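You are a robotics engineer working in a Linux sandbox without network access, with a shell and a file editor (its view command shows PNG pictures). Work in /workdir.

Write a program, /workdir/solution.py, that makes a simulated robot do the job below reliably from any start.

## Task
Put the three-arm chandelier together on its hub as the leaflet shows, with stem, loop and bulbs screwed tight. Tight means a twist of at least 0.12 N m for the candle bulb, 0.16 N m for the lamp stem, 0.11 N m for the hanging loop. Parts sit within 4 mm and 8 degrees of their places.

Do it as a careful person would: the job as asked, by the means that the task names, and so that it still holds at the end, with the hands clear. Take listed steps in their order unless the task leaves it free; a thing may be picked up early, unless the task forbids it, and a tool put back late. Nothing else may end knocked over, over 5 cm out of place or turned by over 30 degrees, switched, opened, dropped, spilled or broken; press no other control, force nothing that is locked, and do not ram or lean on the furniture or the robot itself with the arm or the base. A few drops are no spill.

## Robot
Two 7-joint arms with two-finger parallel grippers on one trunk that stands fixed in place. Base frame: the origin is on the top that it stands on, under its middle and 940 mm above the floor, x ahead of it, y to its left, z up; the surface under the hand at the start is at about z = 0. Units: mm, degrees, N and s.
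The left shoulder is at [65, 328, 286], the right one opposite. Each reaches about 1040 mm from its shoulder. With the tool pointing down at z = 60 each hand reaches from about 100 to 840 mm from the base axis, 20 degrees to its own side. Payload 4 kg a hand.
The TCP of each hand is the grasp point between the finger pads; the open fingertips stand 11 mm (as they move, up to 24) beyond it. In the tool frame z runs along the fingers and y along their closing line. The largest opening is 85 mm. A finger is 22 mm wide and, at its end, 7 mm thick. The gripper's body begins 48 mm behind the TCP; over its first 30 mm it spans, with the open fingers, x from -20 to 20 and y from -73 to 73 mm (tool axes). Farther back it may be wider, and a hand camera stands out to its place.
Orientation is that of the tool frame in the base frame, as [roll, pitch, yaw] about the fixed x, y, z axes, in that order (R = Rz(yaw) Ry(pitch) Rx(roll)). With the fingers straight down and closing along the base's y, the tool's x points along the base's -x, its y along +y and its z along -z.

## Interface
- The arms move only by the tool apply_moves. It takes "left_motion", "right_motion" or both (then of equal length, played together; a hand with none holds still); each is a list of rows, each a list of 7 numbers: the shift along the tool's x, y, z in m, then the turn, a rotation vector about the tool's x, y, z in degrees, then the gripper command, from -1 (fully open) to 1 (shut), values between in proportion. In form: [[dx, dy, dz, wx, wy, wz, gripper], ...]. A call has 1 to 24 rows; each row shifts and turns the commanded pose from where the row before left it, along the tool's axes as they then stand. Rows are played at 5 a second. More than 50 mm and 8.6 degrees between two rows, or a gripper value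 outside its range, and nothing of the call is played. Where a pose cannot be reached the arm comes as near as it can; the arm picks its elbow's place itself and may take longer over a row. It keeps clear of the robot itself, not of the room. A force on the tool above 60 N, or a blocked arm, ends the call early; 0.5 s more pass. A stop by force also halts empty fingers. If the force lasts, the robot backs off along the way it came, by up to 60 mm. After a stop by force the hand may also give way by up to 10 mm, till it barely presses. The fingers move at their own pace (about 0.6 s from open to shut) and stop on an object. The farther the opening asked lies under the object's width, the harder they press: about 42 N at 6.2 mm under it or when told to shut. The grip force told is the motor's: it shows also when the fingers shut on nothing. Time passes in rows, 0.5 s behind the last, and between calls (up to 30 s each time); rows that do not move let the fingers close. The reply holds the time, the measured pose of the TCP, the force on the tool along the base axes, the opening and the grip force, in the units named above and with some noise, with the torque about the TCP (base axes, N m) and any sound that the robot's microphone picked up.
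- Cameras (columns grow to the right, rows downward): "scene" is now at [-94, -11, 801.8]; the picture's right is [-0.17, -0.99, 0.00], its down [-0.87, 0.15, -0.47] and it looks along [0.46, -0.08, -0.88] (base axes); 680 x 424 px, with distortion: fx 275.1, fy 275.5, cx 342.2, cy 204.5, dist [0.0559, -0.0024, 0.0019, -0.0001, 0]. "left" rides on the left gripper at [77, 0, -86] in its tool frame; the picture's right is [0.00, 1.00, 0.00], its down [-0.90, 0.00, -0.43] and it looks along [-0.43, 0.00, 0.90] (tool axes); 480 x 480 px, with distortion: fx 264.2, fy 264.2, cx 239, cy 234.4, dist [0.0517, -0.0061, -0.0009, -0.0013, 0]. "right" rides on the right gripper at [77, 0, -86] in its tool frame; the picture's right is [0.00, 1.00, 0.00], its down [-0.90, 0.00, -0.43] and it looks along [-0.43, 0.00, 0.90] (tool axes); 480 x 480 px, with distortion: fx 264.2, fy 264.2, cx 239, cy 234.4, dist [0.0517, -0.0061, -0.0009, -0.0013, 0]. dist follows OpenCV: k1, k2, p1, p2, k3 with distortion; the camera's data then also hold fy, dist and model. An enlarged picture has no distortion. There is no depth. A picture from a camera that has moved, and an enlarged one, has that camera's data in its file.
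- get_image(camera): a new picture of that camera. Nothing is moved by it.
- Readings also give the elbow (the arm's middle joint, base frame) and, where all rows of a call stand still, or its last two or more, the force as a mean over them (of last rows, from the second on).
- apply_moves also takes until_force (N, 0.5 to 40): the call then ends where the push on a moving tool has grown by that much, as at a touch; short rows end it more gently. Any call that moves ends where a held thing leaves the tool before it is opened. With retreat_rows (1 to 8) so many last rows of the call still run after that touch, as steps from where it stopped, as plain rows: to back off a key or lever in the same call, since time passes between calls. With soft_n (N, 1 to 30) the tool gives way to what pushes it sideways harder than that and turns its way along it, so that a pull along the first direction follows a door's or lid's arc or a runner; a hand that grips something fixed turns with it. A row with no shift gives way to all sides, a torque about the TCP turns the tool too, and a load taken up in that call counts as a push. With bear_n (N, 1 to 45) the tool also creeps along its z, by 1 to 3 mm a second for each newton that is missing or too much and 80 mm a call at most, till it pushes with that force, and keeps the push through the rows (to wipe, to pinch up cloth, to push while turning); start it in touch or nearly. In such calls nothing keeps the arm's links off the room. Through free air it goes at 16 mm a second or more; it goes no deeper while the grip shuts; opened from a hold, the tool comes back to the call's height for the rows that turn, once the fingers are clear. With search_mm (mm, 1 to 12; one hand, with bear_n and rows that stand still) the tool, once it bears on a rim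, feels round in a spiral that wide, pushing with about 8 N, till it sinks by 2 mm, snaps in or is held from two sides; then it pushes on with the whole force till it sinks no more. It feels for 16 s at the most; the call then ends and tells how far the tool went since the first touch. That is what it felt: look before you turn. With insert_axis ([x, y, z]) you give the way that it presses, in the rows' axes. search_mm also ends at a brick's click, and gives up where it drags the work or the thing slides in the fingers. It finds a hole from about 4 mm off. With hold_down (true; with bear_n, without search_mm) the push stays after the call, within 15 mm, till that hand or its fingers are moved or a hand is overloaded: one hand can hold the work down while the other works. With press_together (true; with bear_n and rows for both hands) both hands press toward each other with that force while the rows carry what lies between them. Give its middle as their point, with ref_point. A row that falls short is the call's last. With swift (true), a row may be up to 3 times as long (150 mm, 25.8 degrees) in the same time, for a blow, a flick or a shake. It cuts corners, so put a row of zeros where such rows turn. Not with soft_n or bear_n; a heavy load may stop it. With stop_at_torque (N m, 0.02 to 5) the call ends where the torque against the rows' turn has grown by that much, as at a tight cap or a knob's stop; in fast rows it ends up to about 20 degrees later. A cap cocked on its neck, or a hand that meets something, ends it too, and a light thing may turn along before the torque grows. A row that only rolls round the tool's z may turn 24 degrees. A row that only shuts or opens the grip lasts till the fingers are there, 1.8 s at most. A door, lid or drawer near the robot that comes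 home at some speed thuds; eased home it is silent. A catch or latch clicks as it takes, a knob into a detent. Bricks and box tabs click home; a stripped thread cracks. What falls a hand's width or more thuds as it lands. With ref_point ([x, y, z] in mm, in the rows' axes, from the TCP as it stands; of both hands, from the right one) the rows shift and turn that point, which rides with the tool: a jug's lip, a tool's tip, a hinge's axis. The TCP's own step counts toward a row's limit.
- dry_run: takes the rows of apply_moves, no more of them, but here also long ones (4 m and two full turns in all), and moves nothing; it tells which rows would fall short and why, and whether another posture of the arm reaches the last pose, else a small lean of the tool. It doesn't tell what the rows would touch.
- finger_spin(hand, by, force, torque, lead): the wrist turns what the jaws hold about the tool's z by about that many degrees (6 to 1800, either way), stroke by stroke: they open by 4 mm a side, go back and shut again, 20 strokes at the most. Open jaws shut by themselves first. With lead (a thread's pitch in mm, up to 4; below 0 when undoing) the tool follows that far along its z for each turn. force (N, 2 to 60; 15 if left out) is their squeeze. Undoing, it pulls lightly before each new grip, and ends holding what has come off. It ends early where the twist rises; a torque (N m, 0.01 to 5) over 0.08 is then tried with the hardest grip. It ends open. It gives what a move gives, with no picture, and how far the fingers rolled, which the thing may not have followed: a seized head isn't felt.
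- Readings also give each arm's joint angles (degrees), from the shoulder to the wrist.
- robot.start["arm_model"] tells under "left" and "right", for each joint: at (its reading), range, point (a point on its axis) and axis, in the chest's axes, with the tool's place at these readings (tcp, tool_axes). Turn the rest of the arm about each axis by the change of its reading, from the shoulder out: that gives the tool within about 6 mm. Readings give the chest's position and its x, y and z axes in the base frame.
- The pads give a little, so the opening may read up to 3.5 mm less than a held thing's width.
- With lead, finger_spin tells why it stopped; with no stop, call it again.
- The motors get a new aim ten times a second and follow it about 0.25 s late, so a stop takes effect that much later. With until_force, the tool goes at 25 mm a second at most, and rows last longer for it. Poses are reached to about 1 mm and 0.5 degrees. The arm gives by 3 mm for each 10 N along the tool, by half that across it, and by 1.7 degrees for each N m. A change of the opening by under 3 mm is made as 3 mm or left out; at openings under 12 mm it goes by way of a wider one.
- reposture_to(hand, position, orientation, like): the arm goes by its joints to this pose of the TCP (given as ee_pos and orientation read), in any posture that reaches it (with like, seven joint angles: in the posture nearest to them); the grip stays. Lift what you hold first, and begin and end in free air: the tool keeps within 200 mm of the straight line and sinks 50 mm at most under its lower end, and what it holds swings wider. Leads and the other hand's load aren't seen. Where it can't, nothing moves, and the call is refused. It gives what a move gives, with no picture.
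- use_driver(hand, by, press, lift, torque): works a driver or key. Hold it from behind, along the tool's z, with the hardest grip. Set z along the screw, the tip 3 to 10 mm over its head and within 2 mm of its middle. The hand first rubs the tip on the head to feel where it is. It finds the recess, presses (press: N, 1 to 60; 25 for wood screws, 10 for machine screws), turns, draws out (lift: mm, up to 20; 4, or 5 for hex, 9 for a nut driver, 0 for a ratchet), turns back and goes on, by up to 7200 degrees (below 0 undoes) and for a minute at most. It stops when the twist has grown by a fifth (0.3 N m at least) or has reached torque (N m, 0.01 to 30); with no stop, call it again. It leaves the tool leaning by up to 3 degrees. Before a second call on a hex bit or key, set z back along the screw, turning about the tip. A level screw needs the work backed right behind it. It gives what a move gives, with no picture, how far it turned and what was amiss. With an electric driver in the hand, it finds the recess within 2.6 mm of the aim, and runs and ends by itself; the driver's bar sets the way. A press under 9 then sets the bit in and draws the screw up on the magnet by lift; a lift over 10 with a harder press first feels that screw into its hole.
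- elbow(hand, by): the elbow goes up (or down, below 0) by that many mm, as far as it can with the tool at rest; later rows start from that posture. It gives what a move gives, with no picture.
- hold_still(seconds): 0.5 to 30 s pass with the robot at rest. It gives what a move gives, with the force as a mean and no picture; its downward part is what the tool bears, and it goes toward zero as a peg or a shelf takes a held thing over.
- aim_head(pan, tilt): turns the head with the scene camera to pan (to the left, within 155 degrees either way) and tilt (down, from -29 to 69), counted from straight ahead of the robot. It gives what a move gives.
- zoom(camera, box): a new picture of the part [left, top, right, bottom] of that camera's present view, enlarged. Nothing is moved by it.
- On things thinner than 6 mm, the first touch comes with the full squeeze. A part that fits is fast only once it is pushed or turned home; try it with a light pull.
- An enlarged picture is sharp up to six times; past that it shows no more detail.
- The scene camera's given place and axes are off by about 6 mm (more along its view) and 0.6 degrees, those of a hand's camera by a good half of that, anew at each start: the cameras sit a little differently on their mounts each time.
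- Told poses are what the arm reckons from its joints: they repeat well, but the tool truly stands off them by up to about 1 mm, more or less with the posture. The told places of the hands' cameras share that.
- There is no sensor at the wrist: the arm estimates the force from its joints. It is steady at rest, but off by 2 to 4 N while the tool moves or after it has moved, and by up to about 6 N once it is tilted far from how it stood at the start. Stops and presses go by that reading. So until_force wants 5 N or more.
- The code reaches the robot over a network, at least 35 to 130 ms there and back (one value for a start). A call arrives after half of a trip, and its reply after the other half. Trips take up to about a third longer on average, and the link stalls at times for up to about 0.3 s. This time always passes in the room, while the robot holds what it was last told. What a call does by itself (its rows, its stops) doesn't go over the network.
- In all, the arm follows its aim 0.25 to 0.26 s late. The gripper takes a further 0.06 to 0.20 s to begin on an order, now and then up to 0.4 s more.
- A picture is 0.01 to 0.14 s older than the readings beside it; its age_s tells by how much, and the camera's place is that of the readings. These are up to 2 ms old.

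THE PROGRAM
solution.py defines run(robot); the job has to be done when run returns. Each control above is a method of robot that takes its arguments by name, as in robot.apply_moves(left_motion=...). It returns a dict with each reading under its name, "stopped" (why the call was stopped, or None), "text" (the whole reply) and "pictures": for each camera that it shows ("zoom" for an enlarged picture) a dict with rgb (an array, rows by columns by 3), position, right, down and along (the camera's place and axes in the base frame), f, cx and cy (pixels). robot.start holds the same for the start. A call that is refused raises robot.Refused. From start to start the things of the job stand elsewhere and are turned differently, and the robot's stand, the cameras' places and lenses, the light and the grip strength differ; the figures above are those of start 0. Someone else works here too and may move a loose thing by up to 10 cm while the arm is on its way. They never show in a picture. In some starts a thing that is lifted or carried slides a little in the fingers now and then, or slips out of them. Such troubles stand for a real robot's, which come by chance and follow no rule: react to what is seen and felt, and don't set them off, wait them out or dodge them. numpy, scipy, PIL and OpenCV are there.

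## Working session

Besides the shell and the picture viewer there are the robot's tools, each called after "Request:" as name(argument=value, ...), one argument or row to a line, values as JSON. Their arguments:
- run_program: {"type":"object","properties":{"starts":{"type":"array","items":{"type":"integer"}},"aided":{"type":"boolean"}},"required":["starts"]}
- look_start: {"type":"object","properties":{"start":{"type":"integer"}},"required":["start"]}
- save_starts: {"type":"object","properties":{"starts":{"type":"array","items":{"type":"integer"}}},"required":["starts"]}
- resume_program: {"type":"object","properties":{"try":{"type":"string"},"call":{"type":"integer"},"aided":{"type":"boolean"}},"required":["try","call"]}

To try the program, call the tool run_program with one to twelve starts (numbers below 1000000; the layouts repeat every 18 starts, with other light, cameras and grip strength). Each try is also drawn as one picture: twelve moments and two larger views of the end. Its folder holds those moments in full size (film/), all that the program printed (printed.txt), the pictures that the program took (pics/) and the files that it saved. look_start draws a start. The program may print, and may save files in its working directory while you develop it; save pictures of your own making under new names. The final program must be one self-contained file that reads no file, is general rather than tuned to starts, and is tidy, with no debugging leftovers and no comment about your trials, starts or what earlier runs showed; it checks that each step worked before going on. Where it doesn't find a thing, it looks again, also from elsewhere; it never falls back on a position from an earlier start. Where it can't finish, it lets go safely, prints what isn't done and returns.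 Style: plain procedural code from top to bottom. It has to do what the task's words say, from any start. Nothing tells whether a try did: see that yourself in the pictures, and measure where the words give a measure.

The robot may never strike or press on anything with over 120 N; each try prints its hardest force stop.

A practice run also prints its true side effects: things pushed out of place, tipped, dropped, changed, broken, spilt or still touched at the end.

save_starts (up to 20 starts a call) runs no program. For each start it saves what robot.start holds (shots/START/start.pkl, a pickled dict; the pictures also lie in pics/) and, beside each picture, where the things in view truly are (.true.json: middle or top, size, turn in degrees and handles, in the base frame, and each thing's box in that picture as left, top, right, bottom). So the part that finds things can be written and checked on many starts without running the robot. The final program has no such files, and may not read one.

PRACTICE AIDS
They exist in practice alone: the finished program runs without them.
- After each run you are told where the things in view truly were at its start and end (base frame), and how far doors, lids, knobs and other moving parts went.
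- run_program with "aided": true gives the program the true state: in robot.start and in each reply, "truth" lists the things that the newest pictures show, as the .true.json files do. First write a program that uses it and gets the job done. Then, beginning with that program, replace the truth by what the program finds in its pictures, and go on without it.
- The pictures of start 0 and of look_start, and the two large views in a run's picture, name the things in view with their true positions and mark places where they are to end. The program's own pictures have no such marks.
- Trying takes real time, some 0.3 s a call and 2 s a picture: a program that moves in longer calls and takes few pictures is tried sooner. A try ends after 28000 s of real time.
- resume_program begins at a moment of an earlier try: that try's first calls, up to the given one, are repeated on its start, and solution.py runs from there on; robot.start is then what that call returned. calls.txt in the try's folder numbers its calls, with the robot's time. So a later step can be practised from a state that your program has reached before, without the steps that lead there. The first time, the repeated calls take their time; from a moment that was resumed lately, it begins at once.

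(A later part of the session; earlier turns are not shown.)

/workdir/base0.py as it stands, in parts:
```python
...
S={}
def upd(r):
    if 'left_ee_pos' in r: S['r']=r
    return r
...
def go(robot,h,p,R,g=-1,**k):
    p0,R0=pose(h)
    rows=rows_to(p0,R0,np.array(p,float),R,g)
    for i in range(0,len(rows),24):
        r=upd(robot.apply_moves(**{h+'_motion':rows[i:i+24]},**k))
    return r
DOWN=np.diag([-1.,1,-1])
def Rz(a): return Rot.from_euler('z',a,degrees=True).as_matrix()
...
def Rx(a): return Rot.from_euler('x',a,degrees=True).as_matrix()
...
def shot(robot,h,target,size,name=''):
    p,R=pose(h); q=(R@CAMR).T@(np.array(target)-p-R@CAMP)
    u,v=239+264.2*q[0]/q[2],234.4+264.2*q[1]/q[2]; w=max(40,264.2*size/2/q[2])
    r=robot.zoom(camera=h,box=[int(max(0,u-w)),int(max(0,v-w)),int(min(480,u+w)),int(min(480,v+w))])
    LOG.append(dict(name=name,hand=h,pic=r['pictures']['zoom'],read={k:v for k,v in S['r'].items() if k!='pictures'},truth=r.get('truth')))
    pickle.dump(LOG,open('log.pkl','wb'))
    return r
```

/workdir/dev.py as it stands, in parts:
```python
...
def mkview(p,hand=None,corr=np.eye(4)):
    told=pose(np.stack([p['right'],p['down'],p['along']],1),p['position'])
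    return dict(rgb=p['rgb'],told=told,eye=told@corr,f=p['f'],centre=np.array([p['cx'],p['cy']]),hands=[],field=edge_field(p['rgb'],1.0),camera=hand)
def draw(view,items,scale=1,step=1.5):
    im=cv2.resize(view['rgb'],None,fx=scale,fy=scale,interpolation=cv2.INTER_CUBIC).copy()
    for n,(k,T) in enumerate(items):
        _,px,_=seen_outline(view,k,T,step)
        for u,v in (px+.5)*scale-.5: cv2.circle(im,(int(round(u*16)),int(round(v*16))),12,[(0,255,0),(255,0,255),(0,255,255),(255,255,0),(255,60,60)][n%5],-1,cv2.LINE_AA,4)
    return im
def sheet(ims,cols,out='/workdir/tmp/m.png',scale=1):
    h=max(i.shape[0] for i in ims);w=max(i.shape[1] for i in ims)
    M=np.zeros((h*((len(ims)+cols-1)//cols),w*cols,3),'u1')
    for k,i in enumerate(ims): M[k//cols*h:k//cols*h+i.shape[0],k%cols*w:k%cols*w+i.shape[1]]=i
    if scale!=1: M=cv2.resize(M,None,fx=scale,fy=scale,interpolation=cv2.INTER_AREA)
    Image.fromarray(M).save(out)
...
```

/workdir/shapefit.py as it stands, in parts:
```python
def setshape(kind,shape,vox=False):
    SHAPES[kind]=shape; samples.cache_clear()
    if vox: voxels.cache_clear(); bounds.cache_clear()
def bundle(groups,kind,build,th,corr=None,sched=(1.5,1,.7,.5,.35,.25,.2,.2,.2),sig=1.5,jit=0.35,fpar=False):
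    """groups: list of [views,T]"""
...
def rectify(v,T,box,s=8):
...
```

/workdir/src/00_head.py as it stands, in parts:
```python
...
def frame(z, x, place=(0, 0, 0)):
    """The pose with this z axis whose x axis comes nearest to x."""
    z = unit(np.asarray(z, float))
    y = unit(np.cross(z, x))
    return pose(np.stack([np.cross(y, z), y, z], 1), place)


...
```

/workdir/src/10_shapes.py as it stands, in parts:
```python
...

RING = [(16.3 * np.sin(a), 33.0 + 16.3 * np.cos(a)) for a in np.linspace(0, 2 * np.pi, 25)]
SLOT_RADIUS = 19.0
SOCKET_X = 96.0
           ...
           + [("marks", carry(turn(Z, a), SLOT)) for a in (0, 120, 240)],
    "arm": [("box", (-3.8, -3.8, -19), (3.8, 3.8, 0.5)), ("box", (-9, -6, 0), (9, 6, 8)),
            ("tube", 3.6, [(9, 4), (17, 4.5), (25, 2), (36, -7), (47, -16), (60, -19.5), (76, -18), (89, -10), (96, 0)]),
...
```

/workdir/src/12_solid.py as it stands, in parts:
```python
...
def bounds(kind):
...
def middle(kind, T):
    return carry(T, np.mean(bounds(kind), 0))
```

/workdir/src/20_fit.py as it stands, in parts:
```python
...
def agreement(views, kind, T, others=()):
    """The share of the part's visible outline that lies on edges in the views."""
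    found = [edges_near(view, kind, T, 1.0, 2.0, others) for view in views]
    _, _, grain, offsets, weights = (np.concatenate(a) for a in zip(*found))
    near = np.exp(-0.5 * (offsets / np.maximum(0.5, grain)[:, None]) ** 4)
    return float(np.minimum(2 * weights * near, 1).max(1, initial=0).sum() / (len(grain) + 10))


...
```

View /workdir/tmp/m.png

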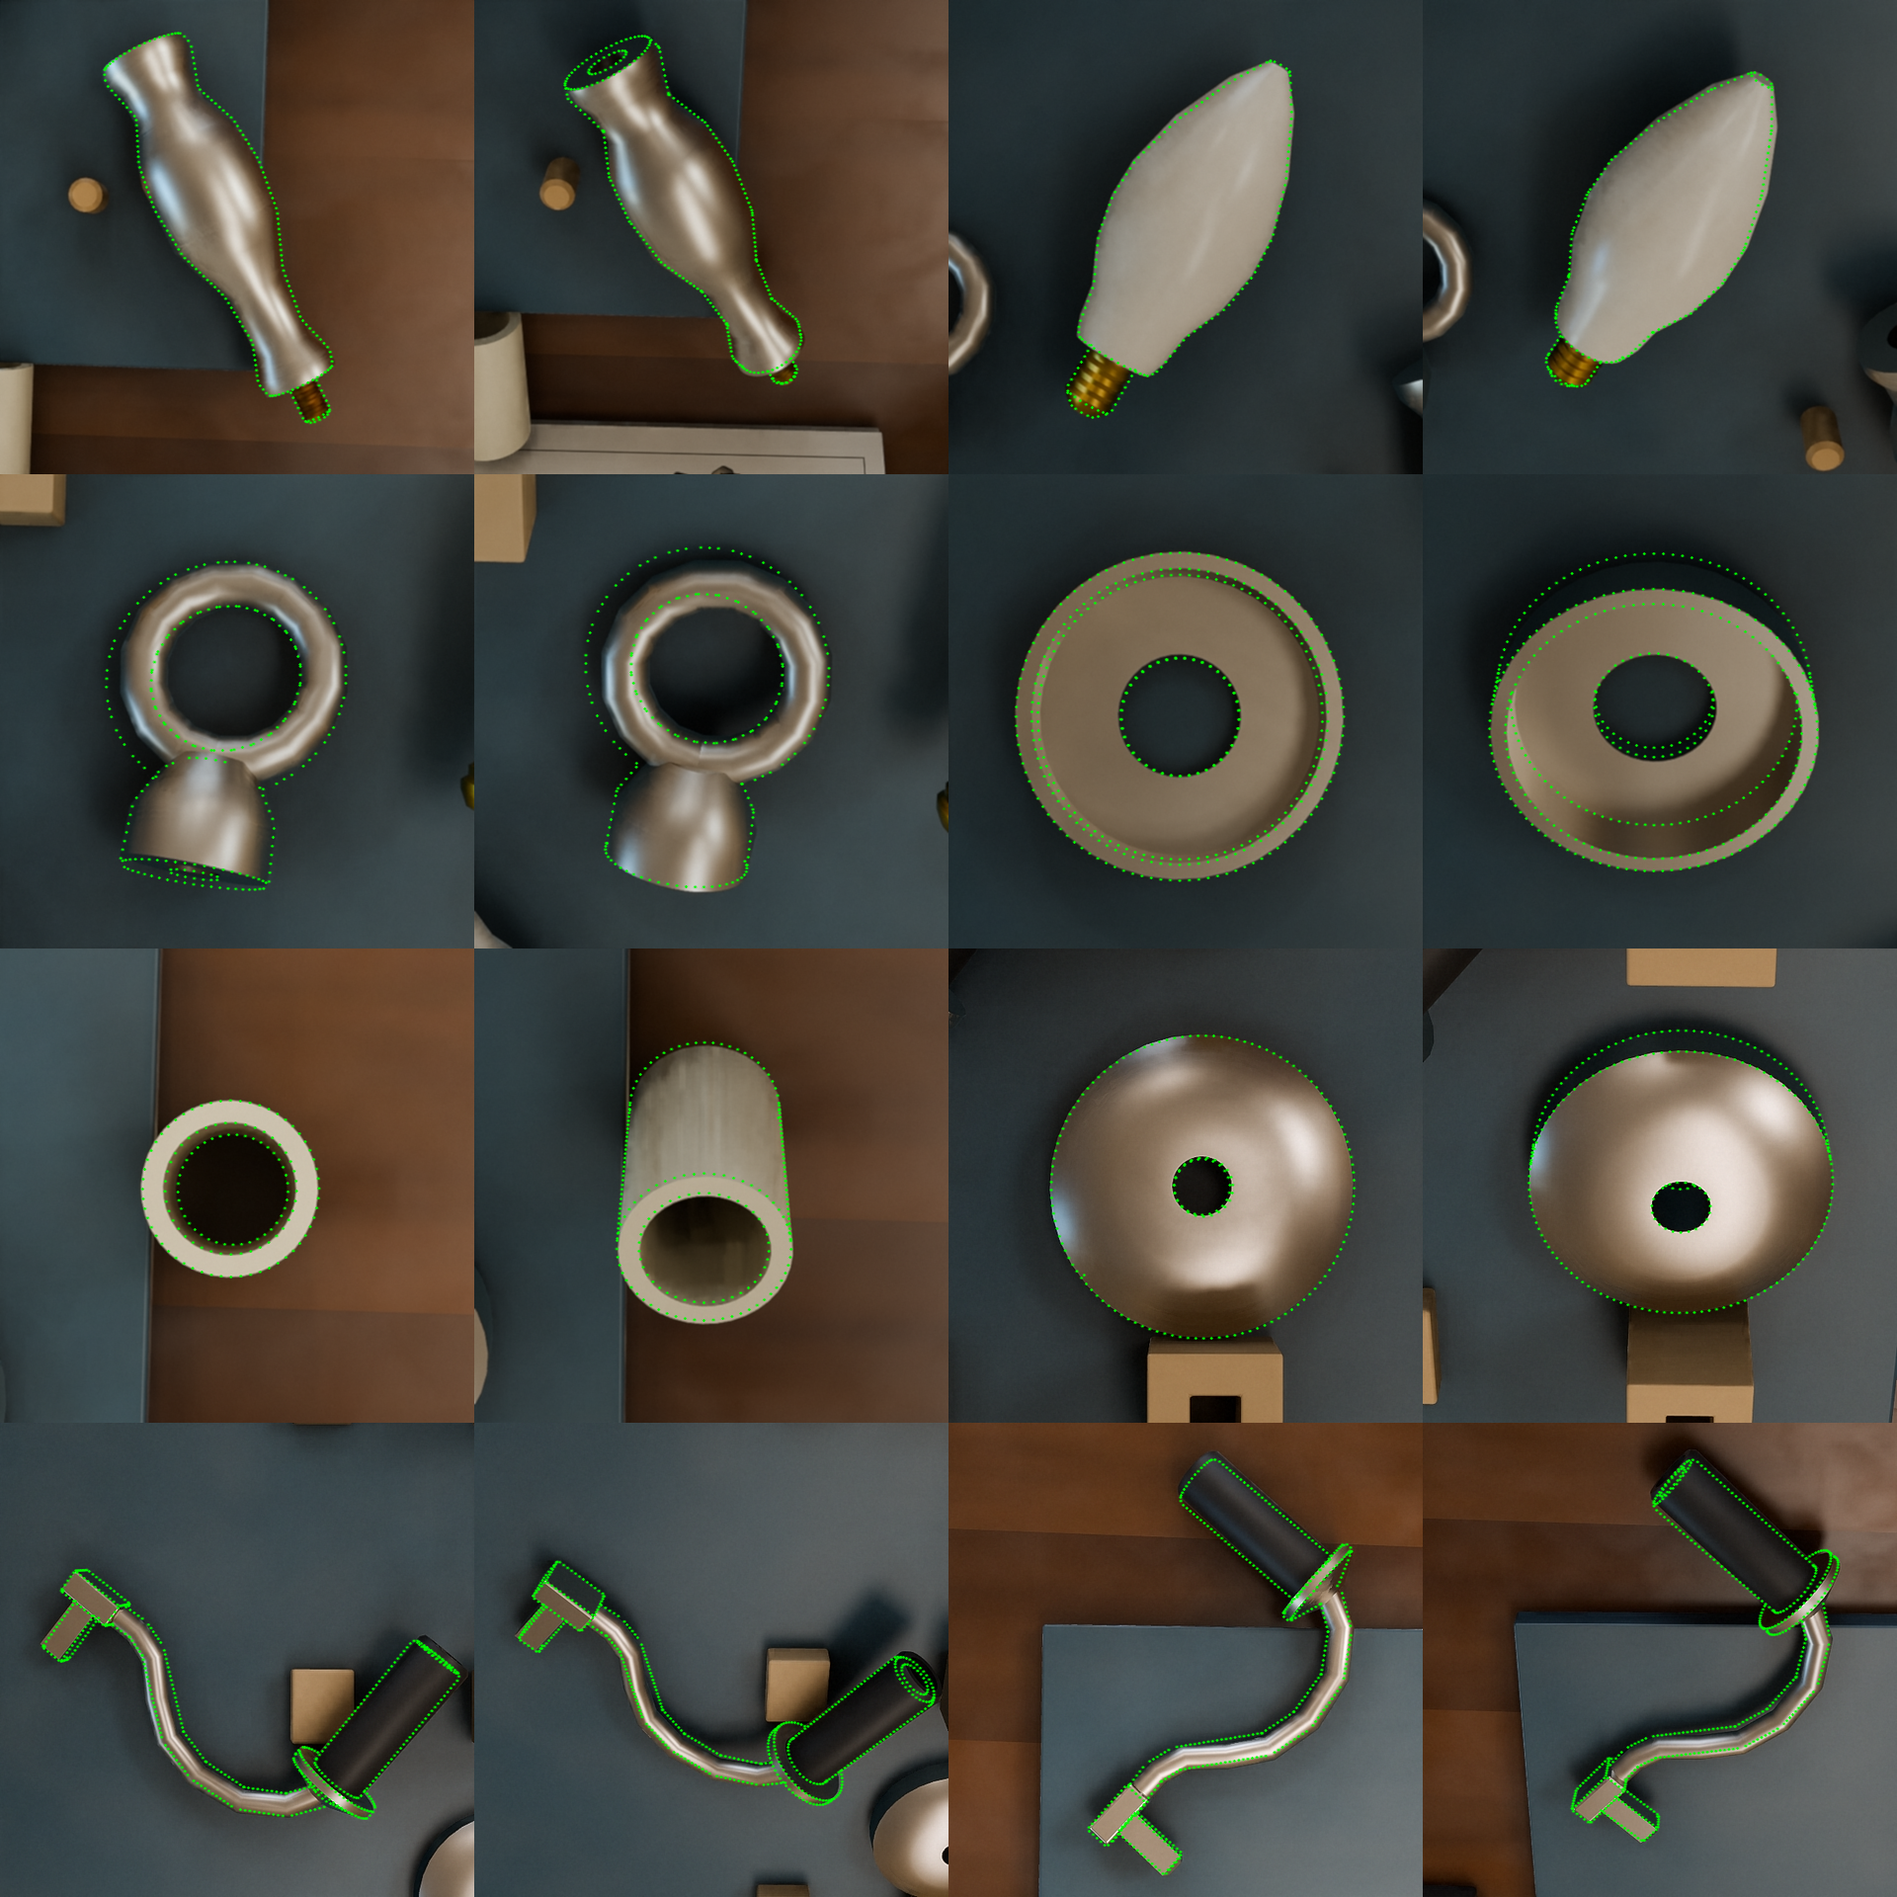

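```bash
cd /workdir; python3 - <<'E'
exec(open('/workdir/dev.py').read());exec(open('/workdir/shapefit.py').read())
L=pickle.load(open('/workdir/runs/005_start0/log.pkl','rb'));corr=pickle.load(open('tmp/corr0.pkl','rb'));P=pickle.load(open('tmp/P0.pkl','rb'))
V={l['name']:mkview(l['pic'],l['hand'],corr[l['hand']]) for l in L}
def face(T): return frame(T[:3,2],np.cross(T[:3,2],Z),T[:3,3])
a=[rectify(V['stem'],face(P['stem']),(-20,20,-5,115),7),rectify(V['bulb'],face(P['bulb']),(-20,20,-5,115),7),rectify(V['loop'],P['loop'],(-22,22,-5,115),7),rectify(V['arm'],P['arm2'],(-15,115,-40,80),7)]
sheet([np.hstack(a)],1)
E
```

```text
(no output)
```

View /workdir/tmp/m.png

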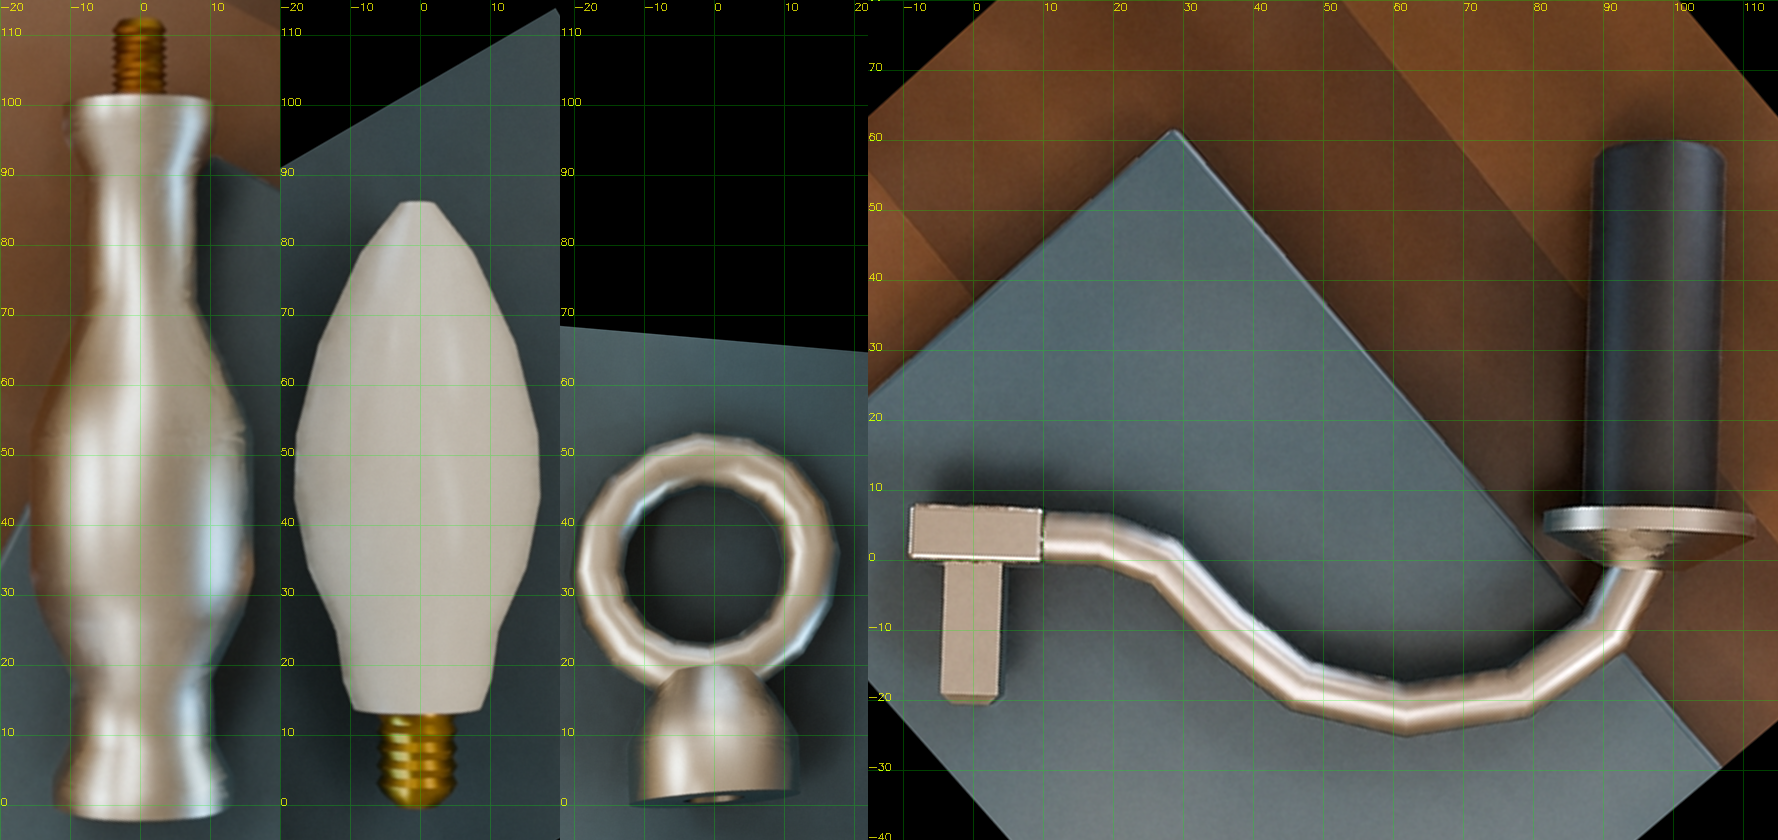

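```bash
cd /workdir; cat > builds.py <<'E'
def ring(R,zc): return [(R * np.sin(a), zc + R * np.cos(a)) for a in np.linspace(0, 2 * np.pi, 17)]
B=dict(
stem=(lambda t:[("round",0,[(0,20),(t[0],20),(t[0],0),(t[1],0),(t[2],t[3]),(t[4],t[5]),(t[6],t[7]),(t[8],t[9]),(t[10],t[11]),(t[12],t[13]),(t[14],t[15]),(t[16],t[17]),(t[18],t[19]),(t[20],t[19]),(t[20],111),(2.8,112),(0,112)])],
  [5.3,12,12.8,4,9.7,12,9.7,21,16,33,15.5,54,7.7,73,7.7,91,10.8,97,10.5,102,3.8]),
bulb=(lambda t:[("round",0,[(0,0),(t[0],0),(t[1],t[2]),(t[1],t[3]),(t[4],t[3]),(t[5],t[6]),(t[7],t[8]),(t[9],t[10]),(t[11],t[12]),(t[13],t[14]),(t[15],t[16]),(t[17],t[18]),(t[19],86),(0,86)])],
  [2,5.4,3,13.5,9,10.7,18,11.5,25,15.5,34,17.5,44,17.2,53,14,66,8,79,2.5]),
loop=(lambda t:[("round",0,[(0,13),(t[0],13),(t[0],0),(t[1],0),(t[2],t[3]),(t[4],t[5]),(t[6],t[7]),(0,t[7])]),("tube",t[8],ring(t[9],t[10]))],
  [4.3,12,11.7,8,9,15,5,19,3.3,15.2,33.5]),
cup=(lambda t:[("round",0,[(t[0],0),(26,0),(t[1],13),(t[2],13),(t[2],t[3]),(t[0],t[3]),(t[0],0)])],[10,26,23.5,3]),
sleeve=(lambda t:[("round",0,[(t[0],0),(t[1],0),(t[1],46),(t[0],46),(t[0],0)])],[10,13.3]),
cover=(lambda t:[("round",0,[(t[0],0),(29,0),(t[1],t[2]),(22,13),(12,15.5),(t[0],16),(t[0],0)])],[5.5,29,9]),
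arm=(lambda t:[("box",(-t[0],-t[1],t[2]),(t[0],t[1],.3)),("box",(t[3],-t[4],0),(t[5],t[4],t[6])),
   ("tube",t[7],[(9.5,4),*np.reshape(t[8:24],(8,2))]),
   ("round",t[24],[(0,t[25]),(4,t[25]),(t[26],t[27]),(t[26],t[28]),(t[29],t[28]),(t[29],t[30]),(t[31],t[32]),(t[33],t[32]),(t[33],44),(0,44)])],
   [4,4,-20,-9,6.5,9.5,8,3.5, 19,4,28,.5,36,-8,47,-17,62,-21,78,-18,91,-10,95,-1, 96,0,15,5,8.3,9.5,58.5,8.5,60,5.8]))
E
python3 - <<'E'
exec(open('/workdir/dev.py').read());exec(open('/workdir/shapefit.py').read());exec(open('/workdir/builds.py').read())
L=pickle.load(open('/workdir/runs/006_start0/log.pkl','rb'));corr=pickle.load(open('tmp/corr0.pkl','rb'));P=pickle.load(open('tmp/P0.pkl','rb'))
ims=[]
for k,(b,th) in B.items():
    setshape(k,b(np.array(th,float)),True)
    G=[]
    for n in P:
        if n.strip('2')==k:
            V=[mkview(l['pic'],l['hand'],corr[l['hand']]) for l in L if l['name']==n]
            G.append([V,fit(V,k,P[n],2)[0]])
    th=bundle(G,k,b,th,None,sched=(.7,.5,.35,.3,.25,.2,.2),sig=.7)
    print(k,th,[(round(agreement(g[0],k,g[1]),2),middle(k,g[1]),g[1][2,:3]) for g in G],np.diff(bounds(k),axis=0))
    if k in('arm','loop','stem'): ims+=[draw(g[0][i],[(k,g[1])]) for g in G for i in (0,2)]
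sheet(ims,4)
E
```

```text
jit [[ 0.15 -0.41  0.22  0.05]
 [ 0.15 -0.28  0.11  0.02]
 [ 0.05 -0.03  0.35 -0.37]]
stem [  5.21  12.79  12.5    3.82  10.23  11.56   9.82  21.41  16.02  32.84  15.81  53.62   7.98  72.71   8.05  90.3   11.07  96.51  10.83 100.23   3.67] [(0.71, array([ 496.52, -162.16,   24.38]), array([ 1., -0., -0.]))] [[ 32.03  32.03 112.  ]]
jit [[ 0.02 -0.07  0.34 -0.29]
 [ 0.3  -0.36  0.13 -0.06]
 [-0.03  0.05  0.17 -0.19]]
bulb [ 2.49  5.62  2.93 13.88  9.07 10.59 18.02 11.61 24.96 15.56 33.95 17.56 43.99 17.25 53.   14.04 66.02  8.04 78.98  2.49] [(0.87, array([ 420.05, -244.78,   26.14]), array([ 1., -0., -0.]))] [[35.11 35.11 86.  ]]
jit [[-0.   -0.29  0.76 -0.46]
 [ 0.18 -0.18  0.16 -0.16]
 [ 0.27 -0.32 -0.01  0.06]]
loop [ 4.37 12.   11.88  8.04  8.5  14.72  5.38 18.23  3.43 15.1  33.04] [(0.8, array([ 441.06, -306.86,   16.86]), array([-0.02,  0.98, -0.19]))] [[37.07 24.01 51.58]]
jit [[ 0.01 -0.3   0.61 -0.32]
 [ 0.07 -0.2  -0.05  0.18]
 [ 0.11 -0.17  0.13 -0.08]]
cup [10.09 26.04 23.28  3.57] [(0.76, array([ 310.34, -197.02,   14.68]), array([ 0., -0.,  1.]))] [[52.08 52.08 13.  ]]
jit [[ 0.07 -0.39  0.33 -0.01]
 [ 0.19 -0.21  0.13 -0.11]
 [-0.03 -0.21  0.16  0.08]]
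sleeve [10.06 13.45] [(0.94, array([ 274.13, -131.76,   22.44]), array([ 0., -0.,  1.]))] [[26.9 26.9 46. ]]
jit [[ 0.2   0.1  -0.31  0.  ]
 [ 0.27 -0.01 -0.28  0.02]
 [ 0.05  0.1  -0.15  0.01]]
cover [ 5.54 28.99  8.9 ] [(0.85, array([420.89, 309.69,  16.26]), array([0., 0., 1.]))] [[58. 58. 16.]]
jit [[ 0.11  0.11 -0.06 -0.16  0.29 -0.23 -0.23  0.17]
 [-0.07  0.37 -0.14 -0.16  0.18 -0.03 -0.18  0.03]
 [-0.31  0.06  0.02  0.23  0.18 -0.47  0.26  0.03]]
arm [  4.07   2.43 -19.1   -8.71   4.68   9.7    7.39   2.82  18.75   3.36  27.27   0.41  35.88  -8.13  47.07 -16.48  61.69 -19.62  77.09 -16.05  89.81  -8.05
  94.51  -0.69  96.08   0.8   14.9    6.1    9.22   9.43  59.13   8.21  61.19   6.34] [(0.8, array([342.61, 225.6 ,  24.64]), array([ 0.06, -0.98,  0.17])), (0.78, array([187.52, 142.51,  14.52]), array([-0.03, -0.99, -0.1 ]))] [[119.68  29.79  83.64]]
```

View /workdir/tmp/m.png

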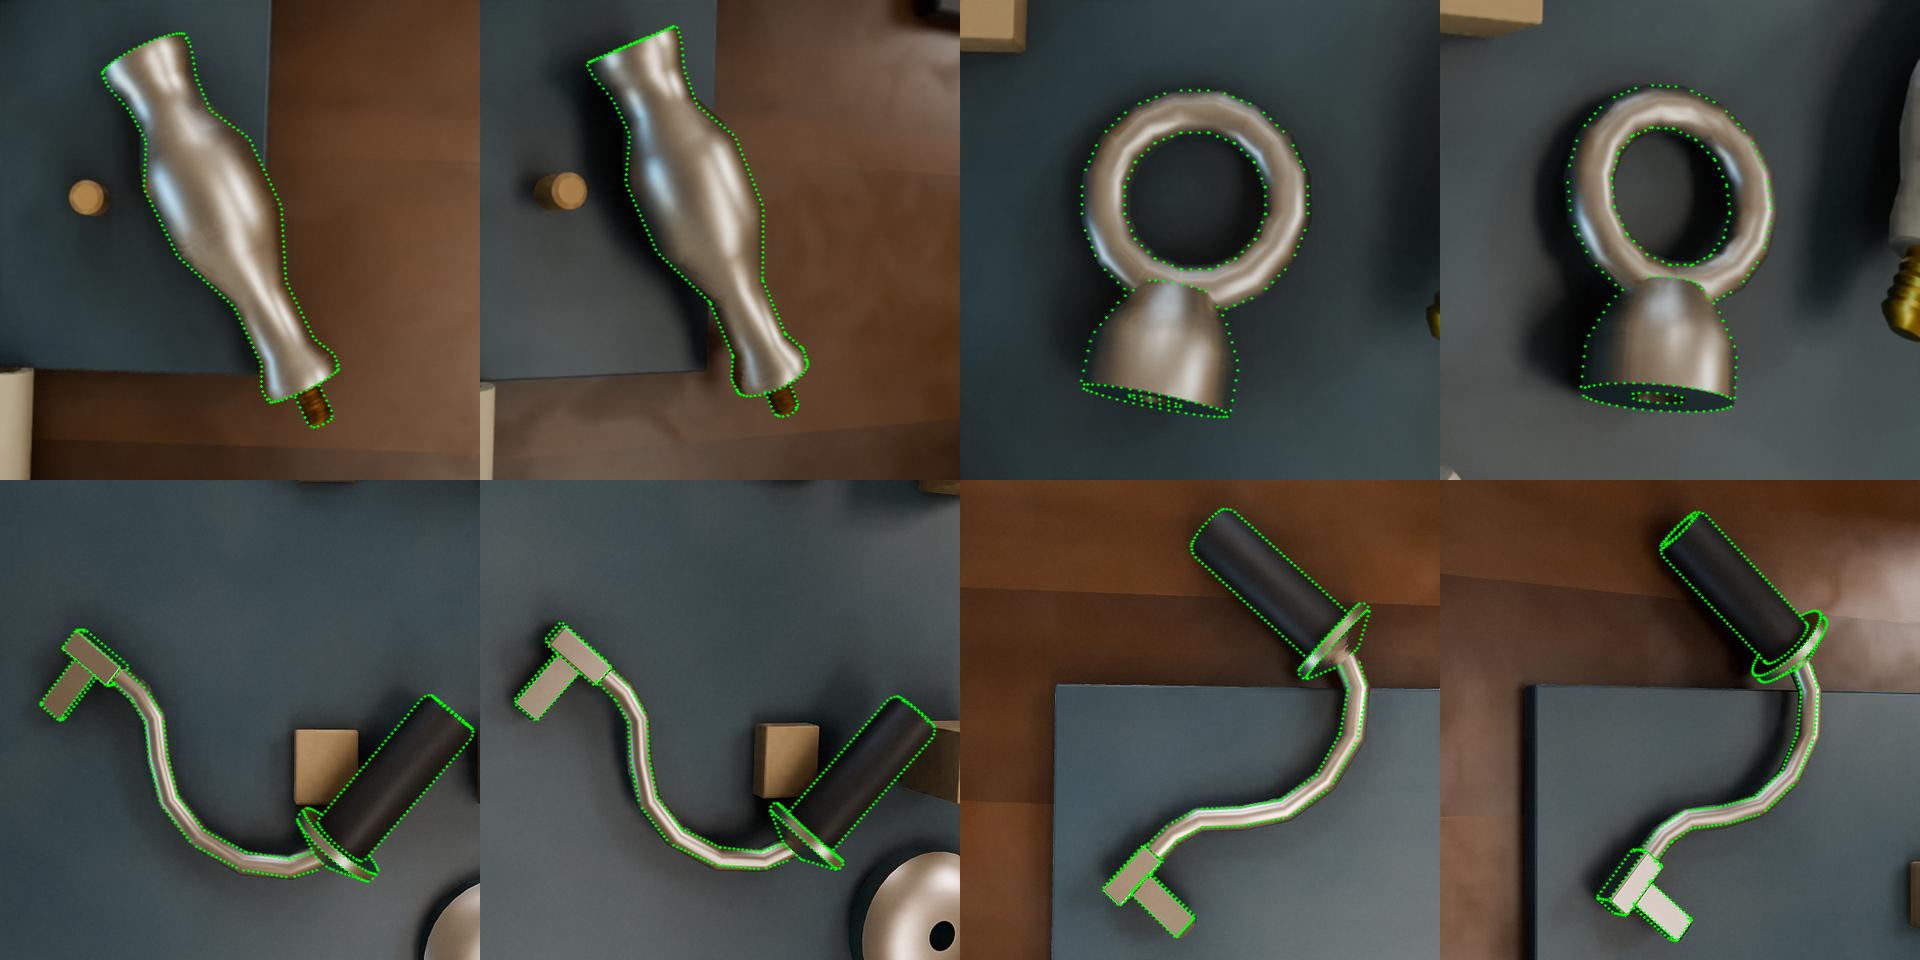

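```bash
cd /workdir; python3 - <<'E'
s=open('/workdir/src/10_shapes.py').read()
s=s[:s.index('    "arm": [')].replace('16.3 * np.sin(a), 33.0 + 16.3 * np.cos(a)) for a in np.linspace(0, 2 * np.pi, 25)','15.1 * np.sin(a), 33.0 + 15.1 * np.cos(a)) for a in np.linspace(0, 2 * np.pi, 17)')
s+='''    "arm": [("box", (-3.95, -3.95, -19.5), (3.95, 3.95, 0.3)), ("box", (-9, -6.5, 0), (9.5, 6.5, 8)),
            ("tube", 3.3, [(9.5, 4), (19, 3.8), (27.3, 0.4), (35.9, -8.1), (47, -16.5), (61.7, -19.7), (77, -16.1),
                           (89.8, -8), (94.5, -0.7)]),
            ("round", SOCKET_X, [(0, 0.8), (4, 0.8), (15, 6), (15, 9), (9.45, 9), (9.45, 59), (8.2, 61), (6.3, 61),
                                 (6.3, 46), (0, 46)])],
    "cover": [("round", 0, [(5.55, 0), (29, 0), (29, 9), (22, 13), (12, 15.5), (5.55, 16), (5.55, 0)])],
    "stem": [("round", 0, [(0, 20), (5.2, 20), (5.2, 0), (12.8, 0), (12.7, 4), (10.1, 11.6), (9.9, 21.4), (16, 33),
                           (15.9, 53.6), (8, 72.7), (8, 90.3), (11, 96.5), (10.9, 100.2), (3.7, 100.2), (3.7, 111),
                           (2.8, 112), (0, 112)])],
    "loop": [("round", 0, [(0, 13), (4.35, 13), (4.35, 0), (12, 0), (11.9, 8), (8.5, 14.7), (5.4, 18.2), (0, 18.2)]),
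             ("tube", 3.45, RING)],
    "cup": [("round", 0, [(10.1, 0), (26, 0), (26, 13), (23.3, 13), (23.3, 3.5), (10.1, 3.5), (10.1, 0)])],
    "sleeve": [("round", 0, [(10.05, 0), (13.45, 0), (13.45, 46), (10.05, 46), (10.05, 0)])],
    "bulb": [("round", 0, [(0, 0), (2.5, 0), (5.6, 3), (5.6, 14), (9, 14), (10.5, 18), (11.5, 25), (15.5, 34),
                           (17.5, 44), (17.2, 53), (14, 66), (8, 79), (2.5, 86), (0, 86)])],
}


'''
open('/workdir/src/10_shapes.py','w').write(s)
E
cat base0.py > solution.py; cat >> solution.py <<'E'
def eul(R): return [float(x) for x in Rot.from_matrix(R).as_euler('xyz',degrees=True)]
def run(robot):
    import time
    print('begin',time.time()%10000)
    upd(robot.start)
    def T(name,f):
        t=time.time();c=S['r']['clock'];r=upd(f());r=S['r']
        print(name,'real %.2f sim %.1f'%(time.time()-t,r['clock']-c),r['right_ee_pos'],r['right_orientation'],r['right_force'],r['right_joint angles'] if 'rep' in name else '',r['stopped'])
    T('go',lambda:go(robot,'right',[350,-200,200],DOWN))
    T('hold',lambda:robot.hold_still(seconds=.5))
    T('hold',lambda:robot.hold_still(seconds=10))
    for i in range(2): T('go',lambda:go(robot,'right',[350,-200,200],DOWN))
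    for d in (.3,.3,-.3,-.3): T('step',lambda:robot.apply_moves(right_motion=[[d/1000,d/1000,0,0,0,0,-1]]))
    T('zoom',lambda:robot.zoom(camera='right',box=[0,0,480,480]))
    print({k:v for k,v in robot.zoom(camera='right',box=[0,0,480,480])['pictures']['zoom'].items() if k!='rgb'})
    p=robot.zoom(camera='right',box=[0,0,480,280])['pictures']['zoom'];print(p['rgb'].shape,p['f'],p['cx'],p['cy'])
    T('zoom',lambda:robot.zoom(camera='scene',box=[0,0,200,130]))
    T('rep',lambda:robot.reposture_to(hand='right',position=[380,-100,250],orientation=eul(Rz(30)@DOWN)))
    q=list(S['r']['right_joint angles']);q[4]+=180 if q[4]<0 else -180;q[5]*=-1;q[6]+=180 if q[6]<0 else -180
    T('rep',lambda:robot.reposture_to(hand='right',position=[380,-100,250],orientation=eul(Rz(-30)@DOWN),like=S['r']['right_joint angles']))
    try: T('rep',lambda:robot.reposture_to(hand='right',position=[380,-100,250],orientation=eul(Rx(20)@Rz(30)@DOWN),like=q))
    except robot.Refused as e: print(e)
    print('end',time.time()%10000)
E
```

```text
(no output)
```

Request:
run_program(
  starts=[0,18,36],
  aided=true,
)

```text
start 0: the program ran to its end; ended at 35 s after 16 calls; force stops 0; side effects: none; picture: runs/007_start0/film.png
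truly, at the start (base frame, mm): lamp arm middle [188.0, 143.0, 14.0], turned 137.0 degrees; drip cup middle [163.0, -206.0, 12.0], turned 111.0 degrees; candle sleeve middle [171.0, -390.0, 23.0], turned -168.0 degrees; lamp arm middle [343.0, 225.0, 23.0], turned 49.0 degrees; drip cup middle [310.0, -196.0, 15.0], turned -92.0 degrees; candle sleeve middle [274.0, -131.0, 23.0], turned 148.0 degrees; lamp arm middle [601.0, 117.0, 10.0], turned 123.0 degrees; drip cup middle [389.0, -137.0, 12.0], turned 137.0 degrees; candle sleeve middle [557.0, -233.0, 13.0], turned -92.0 degrees; hub cover middle [421.0, 309.0, 17.0], turned -9.0 degrees; candle bulb middle [420.0, -244.0, 26.0], turned -120.0 degrees; candle bulb middle [297.0, -286.0, 26.0], turned 93.0 degrees; candle bulb middle [504.0, -347.0, 26.0], turned -72.0 degrees; lamp stem middle [497.0, -161.0, 25.0], turned 115.0 degrees; hanging loop middle [441.0, -306.0, 17.0], turned -101.0 degrees; lamp hub middle [357.0, 2.0, 73.0], turned -92.0 degrees
truly, at the end (base frame, mm): lamp arm middle [188.0, 143.0, 14.0], turned 137.0 degrees; drip cup middle [163.0, -206.0, 12.0], turned 111.0 degrees; candle sleeve middle [171.0, -390.0, 23.0], turned -168.0 degrees; lamp arm middle [343.0, 225.0, 23.0], turned 49.0 degrees; drip cup middle [310.0, -196.0, 15.0], turned -92.0 degrees; candle sleeve middle [274.0, -131.0, 23.0], turned 148.0 degrees; lamp arm middle [601.0, 117.0, 10.0], turned 123.0 degrees; drip cup middle [389.0, -137.0, 12.0], turned 137.0 degrees; candle sleeve middle [557.0, -233.0, 13.0], turned -92.0 degrees; hub cover middle [421.0, 309.0, 17.0], turned -9.0 degrees; candle bulb middle [420.0, -244.0, 26.0], turned -120.0 degrees; candle bulb middle [297.0, -286.0, 26.0], turned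 93.0 degrees; candle bulb middle [504.0, -347.0, 26.0], turned -72.0 degrees; lamp stem middle [497.0, -161.0, 25.0], turned 115.0 degrees; hanging loop middle [441.0, -306.0, 17.0], turned -101.0 degrees; lamp hub middle [357.0, 2.0, 73.0], turned -92.0 degrees
begin 4514.864655017853
go real 1.13 sim 1.8 [350.2, -200.4, 199.8] [-180.0, -0.1, -179.9] [1.4, 0.1, 0.5]  None
hold real 0.62 sim 1.0 [350.1, -199.9, 200.2] [-179.9, 0.0, -179.9] [1.4, 0.3, 0.4]  None
hold real 5.54 sim 10.5 [350.1, -199.9, 200.1] [-179.9, 0.0, -179.9] [1.4, 0.3, 0.5]  None
go real 0.73 sim 0.8 [350.1, -199.9, 200.2] [-179.9, 0.0, -179.9] [1.4, 0.3, 0.4]  None
go real 0.47 sim 0.7 [350.1, -200.0, 200.1] [179.6, 0.1, 179.6] [1.1, 0.2, 0.4]  None
step real 0.45 sim 0.8 [350.1, -200.0, 200.2] [179.6, 0.1, 179.6] [1.2, 0.3, 0.3]  None
step real 0.55 sim 0.9 [348.9, -199.7, 200.0] [179.6, 0.1, 179.6] [1.3, 0.0, 0.0]  None
step real 0.44 sim 0.8 [349.0, -199.7, 200.0] [179.6, 0.1, 179.6] [1.5, 0.2, 0.1]  None
step real 0.44 sim 0.7 [350.4, -200.0, 200.2] [179.6, 0.1, 179.6] [1.4, 0.0, -0.4]  None
zoom real 0.46 sim 0.0 [350.4, -200.0, 200.2] [179.6, 0.1, 179.6] [1.4, 0.0, -0.4]  None
{'position': array([ 273.4, -199.4,  287.2]), 'right': array([0.007 , 1.    , 0.0069]), 'down': array([ 0.9024, -0.0093,  0.4308]), 'along': array([ 0.4308,  0.0032, -0.9024]), 'f': 273.8, 'cx': 238.2, 'cy': 234.1, 'age_s': 0.042}
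(480, 480, 3) 273.9 238.2 246.7
zoom real 0.48 sim 0.0 [350.4, -200.0, 200.2] [179.6, 0.1, 179.6] [1.4, 0.0, -0.4]  None
rep real 2.40 sim 4.0 [380.3, -99.9, 250.3] [179.9, 0.0, -150.0] [0.7, 1.2, -0.5] [-13.1, 36.8, -79.4, 98.3, 37.1, 77.0, 136.6] None
rep real 1.85 sim 2.6 [379.6, -100.1, 249.9] [179.9, -0.2, 149.8] [0.1, 0.4, -0.1] [3.7, 20.1, -42.6, 98.9, 14.5, 66.6, 99.4] None
rep real 6.05 sim 10.4 [379.9, -99.8, 249.7] [162.7, 10.0, -151.5] [2.6, 0.2, 0.6] [-32.2, 51.9, -102.2, 109.3, -133.1, -67.6, -49.5] None
end 4537.20646739006

start 18: the program ran to its end; ended at 33 s after 16 calls; force stops 0; side effects: none; picture: runs/007_start18/film.png
truly, at the start (base frame, mm): lamp arm middle [188.0, 143.0, 14.0], turned 137.0 degrees; drip cup middle [164.0, -206.0, 12.0], turned 111.0 degrees; candle sleeve middle [171.0, -390.0, 23.0], turned -168.0 degrees; lamp arm middle [343.0, 225.0, 23.0], turned 49.0 degrees; drip cup middle [310.0, -196.0, 15.0], turned -92.0 degrees; candle sleeve middle [274.0, -131.0, 23.0], turned 148.0 degrees; lamp arm middle [601.0, 117.0, 10.0], turned 123.0 degrees; drip cup middle [389.0, -137.0, 12.0], turned 137.0 degrees; candle sleeve middle [557.0, -233.0, 13.0], turned -92.0 degrees; hub cover middle [421.0, 310.0, 17.0], turned -9.0 degrees; candle bulb middle [420.0, -244.0, 26.0], turned -120.0 degrees; candle bulb middle [297.0, -286.0, 26.0], turned 94.0 degrees; candle bulb middle [504.0, -347.0, 26.0], turned -72.0 degrees; lamp stem middle [497.0, -161.0, 25.0], turned 115.0 degrees; hanging loop middle [441.0, -305.0, 17.0], turned -101.0 degrees; tumbler middle [482.0, 458.0, 46.0], turned -92.0 degrees
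truly, at the end (base frame, mm): lamp arm middle [188.0, 143.0, 14.0], turned 137.0 degrees; drip cup middle [164.0, -206.0, 12.0], turned 111.0 degrees; candle sleeve middle [171.0, -390.0, 23.0], turned -168.0 degrees; lamp arm middle [343.0, 225.0, 23.0], turned 49.0 degrees; drip cup middle [310.0, -196.0, 15.0], turned -92.0 degrees; candle sleeve middle [274.0, -131.0, 23.0], turned 148.0 degrees; lamp arm middle [601.0, 117.0, 10.0], turned 123.0 degrees; drip cup middle [389.0, -137.0, 12.0], turned 137.0 degrees; candle sleeve middle [557.0, -233.0, 13.0], turned -92.0 degrees; hub cover middle [421.0, 310.0, 17.0], turned -9.0 degrees; candle bulb middle [420.0, -244.0, 26.0], turned -120.0 degrees; candle bulb middle [297.0, -286.0, 26.0], turned 94.0 degrees; candle bulb middle [504.0, -347.0, 26.0], turned -72.0 degrees; lamp stem middle [497.0, -161.0, 25.0], turned 115.0 degrees; hanging loop middle [441.0, -305.0, 17.0], turned -101.0 degrees; lamp hub middle [357.0, 2.0, 73.0], turned -92.0 degrees
begin 4515.237268447876
go real 1.22 sim 1.8 [349.7, -200.7, 199.5] [-180.0, 0.0, 179.9] [1.1, 0.2, -1.3]  None
hold real 0.65 sim 1.0 [349.8, -200.2, 200.1] [-180.0, 0.1, 179.9] [0.2, 0.2, -1.2]  None
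hold real 6.08 sim 10.6 [349.8, -200.2, 200.0] [-180.0, 0.1, 179.9] [0.2, 0.2, -1.2]  None
go real 0.78 sim 0.7 [349.8, -200.3, 200.0] [-180.0, 0.1, 179.9] [0.1, 0.3, -1.3]  None
go real 0.53 sim 0.8 [350.9, -199.3, 200.3] [-180.0, -0.3, -179.7] [0.5, -1.3, -0.1]  None
step real 0.52 sim 0.8 [350.6, -199.4, 200.2] [-180.0, -0.3, -179.7] [0.3, -1.1, 0.0]  None
step real 0.54 sim 0.7 [349.6, -199.2, 199.9] [-180.0, -0.2, -179.7] [-0.1, -1.2, 0.0]  None
step real 0.51 sim 0.8 [349.7, -199.2, 199.9] [-180.0, -0.3, -179.7] [0.3, -1.3, -0.3]  None
step real 0.51 sim 0.7 [350.6, -199.5, 200.1] [-180.0, -0.3, -179.7] [-0.9, -0.6, 0.3]  None
zoom real 0.49 sim 0.0 [350.6, -199.5, 200.1] [-180.0, -0.3, -179.7] [-0.9, -0.6, 0.3]  None
{'position': array([ 273.9, -199.5,  287.4]), 'right': array([-6.2e-03,  1.0e+00, -1.0e-04]), 'down': array([0.9045, 0.0057, 0.4265]), 'along': array([ 0.4265,  0.0025, -0.9045]), 'f': 273.8, 'cx': 238.2, 'cy': 234.1, 'age_s': 0.118}
(480, 480, 3) 273.9 238.2 246.7
zoom real 0.43 sim 0.0 [350.6, -199.5, 200.1] [-180.0, -0.3, -179.7] [-0.9, -0.6, 0.3]  None
rep real 2.22 sim 3.8 [380.3, -100.1, 250.1] [179.8, 0.1, -150.1] [1.4, -0.9, -1.2] [-13.3, 36.8, -79.6, 98.4, 37.1, 76.9, 136.5] None
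rep real 1.98 sim 2.6 [379.9, -100.2, 250.1] [179.9, -0.1, 149.9] [0.8, 0.4, -0.1] [3.7, 20.0, -42.4, 98.9, 14.4, 66.6, 99.7] None
rep real 5.69 sim 8.9 [380.3, -100.2, 249.8] [162.6, 9.9, -151.4] [0.2, 0.0, -0.3] [-35.0, 39.8, -90.9, 109.1, -147.2, -57.6, -34.6] None
end 4538.098008394241

start 36: the program ran to its end; ended at 34 s after 16 calls; force stops 0; side effects: none; picture: runs/007_start36/film.png
truly, at the start (base frame, mm): lamp arm middle [188.0, 143.0, 14.0], turned 137.0 degrees; drip cup middle [163.0, -206.0, 12.0], turned 111.0 degrees; candle sleeve middle [171.0, -390.0, 23.0], turned -168.0 degrees; lamp arm middle [343.0, 225.0, 23.0], turned 49.0 degrees; drip cup middle [310.0, -196.0, 15.0], turned -92.0 degrees; candle sleeve middle [274.0, -131.0, 23.0], turned 148.0 degrees; lamp arm middle [601.0, 117.0, 10.0], turned 123.0 degrees; drip cup middle [389.0, -137.0, 12.0], turned 137.0 degrees; candle sleeve middle [557.0, -233.0, 13.0], turned -92.0 degrees; hub cover middle [421.0, 309.0, 17.0], turned -9.0 degrees; candle bulb middle [420.0, -244.0, 26.0], turned -120.0 degrees; candle bulb middle [297.0, -286.0, 26.0], turned 93.0 degrees; candle bulb middle [504.0, -347.0, 26.0], turned -72.0 degrees; lamp stem middle [497.0, -161.0, 25.0], turned 115.0 degrees; hanging loop middle [441.0, -306.0, 17.0], turned -101.0 degrees; lamp hub middle [357.0, 2.0, 73.0], turned -92.0 degrees
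truly, at the end (base frame, mm): lamp arm middle [188.0, 143.0, 14.0], turned 137.0 degrees; drip cup middle [163.0, -206.0, 12.0], turned 111.0 degrees; candle sleeve middle [171.0, -390.0, 23.0], turned -168.0 degrees; lamp arm middle [343.0, 225.0, 23.0], turned 49.0 degrees; drip cup middle [310.0, -196.0, 15.0], turned -92.0 degrees; candle sleeve middle [274.0, -131.0, 23.0], turned 148.0 degrees; lamp arm middle [601.0, 117.0, 10.0], turned 123.0 degrees; drip cup middle [389.0, -137.0, 12.0], turned 137.0 degrees; candle sleeve middle [557.0, -233.0, 13.0], turned -92.0 degrees; hub cover middle [421.0, 309.0, 17.0], turned -9.0 degrees; candle bulb middle [420.0, -244.0, 26.0], turned -120.0 degrees; candle bulb middle [297.0, -286.0, 26.0], turned 93.0 degrees; candle bulb middle [504.0, -347.0, 26.0], turned -72.0 degrees; lamp stem middle [497.0, -161.0, 25.0], turned 115.0 degrees; hanging loop middle [441.0, -306.0, 17.0], turned -101.0 degrees; lamp hub middle [357.0, 2.0, 73.0], turned -92.0 degrees
begin 4515.148996591568
go real 1.33 sim 2.1 [349.7, -200.5, 200.4] [179.9, 0.1, -180.0] [2.6, -0.8, 0.1]  None
hold real 0.61 sim 1.1 [350.0, -199.8, 200.4] [-180.0, 0.1, -180.0] [2.6, -0.8, 0.0]  None
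hold real 5.66 sim 10.5 [350.0, -199.8, 200.5] [-180.0, 0.1, -180.0] [2.6, -0.8, 0.0]  None
go real 0.74 sim 0.7 [349.8, -199.8, 199.0] [-180.0, 0.1, -180.0] [2.3, -0.7, 0.2]  None
go real 0.46 sim 0.8 [349.8, -199.8, 200.3] [-180.0, 0.1, -180.0] [2.4, -0.3, 0.2]  None
step real 0.48 sim 0.7 [349.8, -199.8, 200.1] [-180.0, 0.1, -180.0] [2.5, -0.3, 0.2]  None
step real 0.46 sim 0.8 [349.8, -199.8, 200.1] [-180.0, 0.1, -180.0] [2.4, -0.2, 0.2]  None
step real 0.46 sim 0.7 [349.8, -199.8, 200.1] [-180.0, 0.1, -180.0] [2.4, -0.3, 0.3]  None
step real 0.46 sim 0.7 [349.8, -199.9, 200.1] [-180.0, 0.1, -180.0] [2.4, -0.2, 0.3]  None
zoom real 0.49 sim 0.0 [349.8, -199.9, 200.1] [-180.0, 0.1, -180.0] [2.4, -0.2, 0.3]  None
{'position': array([ 272.4, -199.6,  287.4]), 'right': array([0.0014, 1.    , 0.0015]), 'down': array([ 0.9026, -0.0019,  0.4306]), 'along': array([ 4.306e-01,  7.000e-04, -9.026e-01]), 'f': 273.8, 'cx': 238.2, 'cy': 234.1, 'age_s': 0.094}
(480, 480, 3) 273.9 238.2 246.7
zoom real 0.48 sim 0.0 [349.8, -199.9, 200.1] [-180.0, 0.1, -180.0] [2.4, -0.2, 0.3]  None
rep real 2.47 sim 4.0 [379.7, -99.7, 249.8] [-179.8, -0.1, -150.2] [1.2, -0.4, 0.1] [-12.8, 36.9, -79.4, 98.3, 37.3, 77.2, 136.0] None
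rep real 1.78 sim 2.6 [380.1, -100.2, 250.1] [-179.9, 0.0, 150.1] [2.4, -0.3, -1.6] [4.1, 20.2, -42.2, 98.7, 14.6, 66.9, 99.7] None
rep real 5.64 sim 8.8 [380.0, -99.9, 249.6] [162.5, 9.8, -151.4] [3.6, -1.3, -0.6] [-34.8, 40.3, -91.1, 109.1, -146.8, -57.9, -35.1] None
end 4537.424108028412
```

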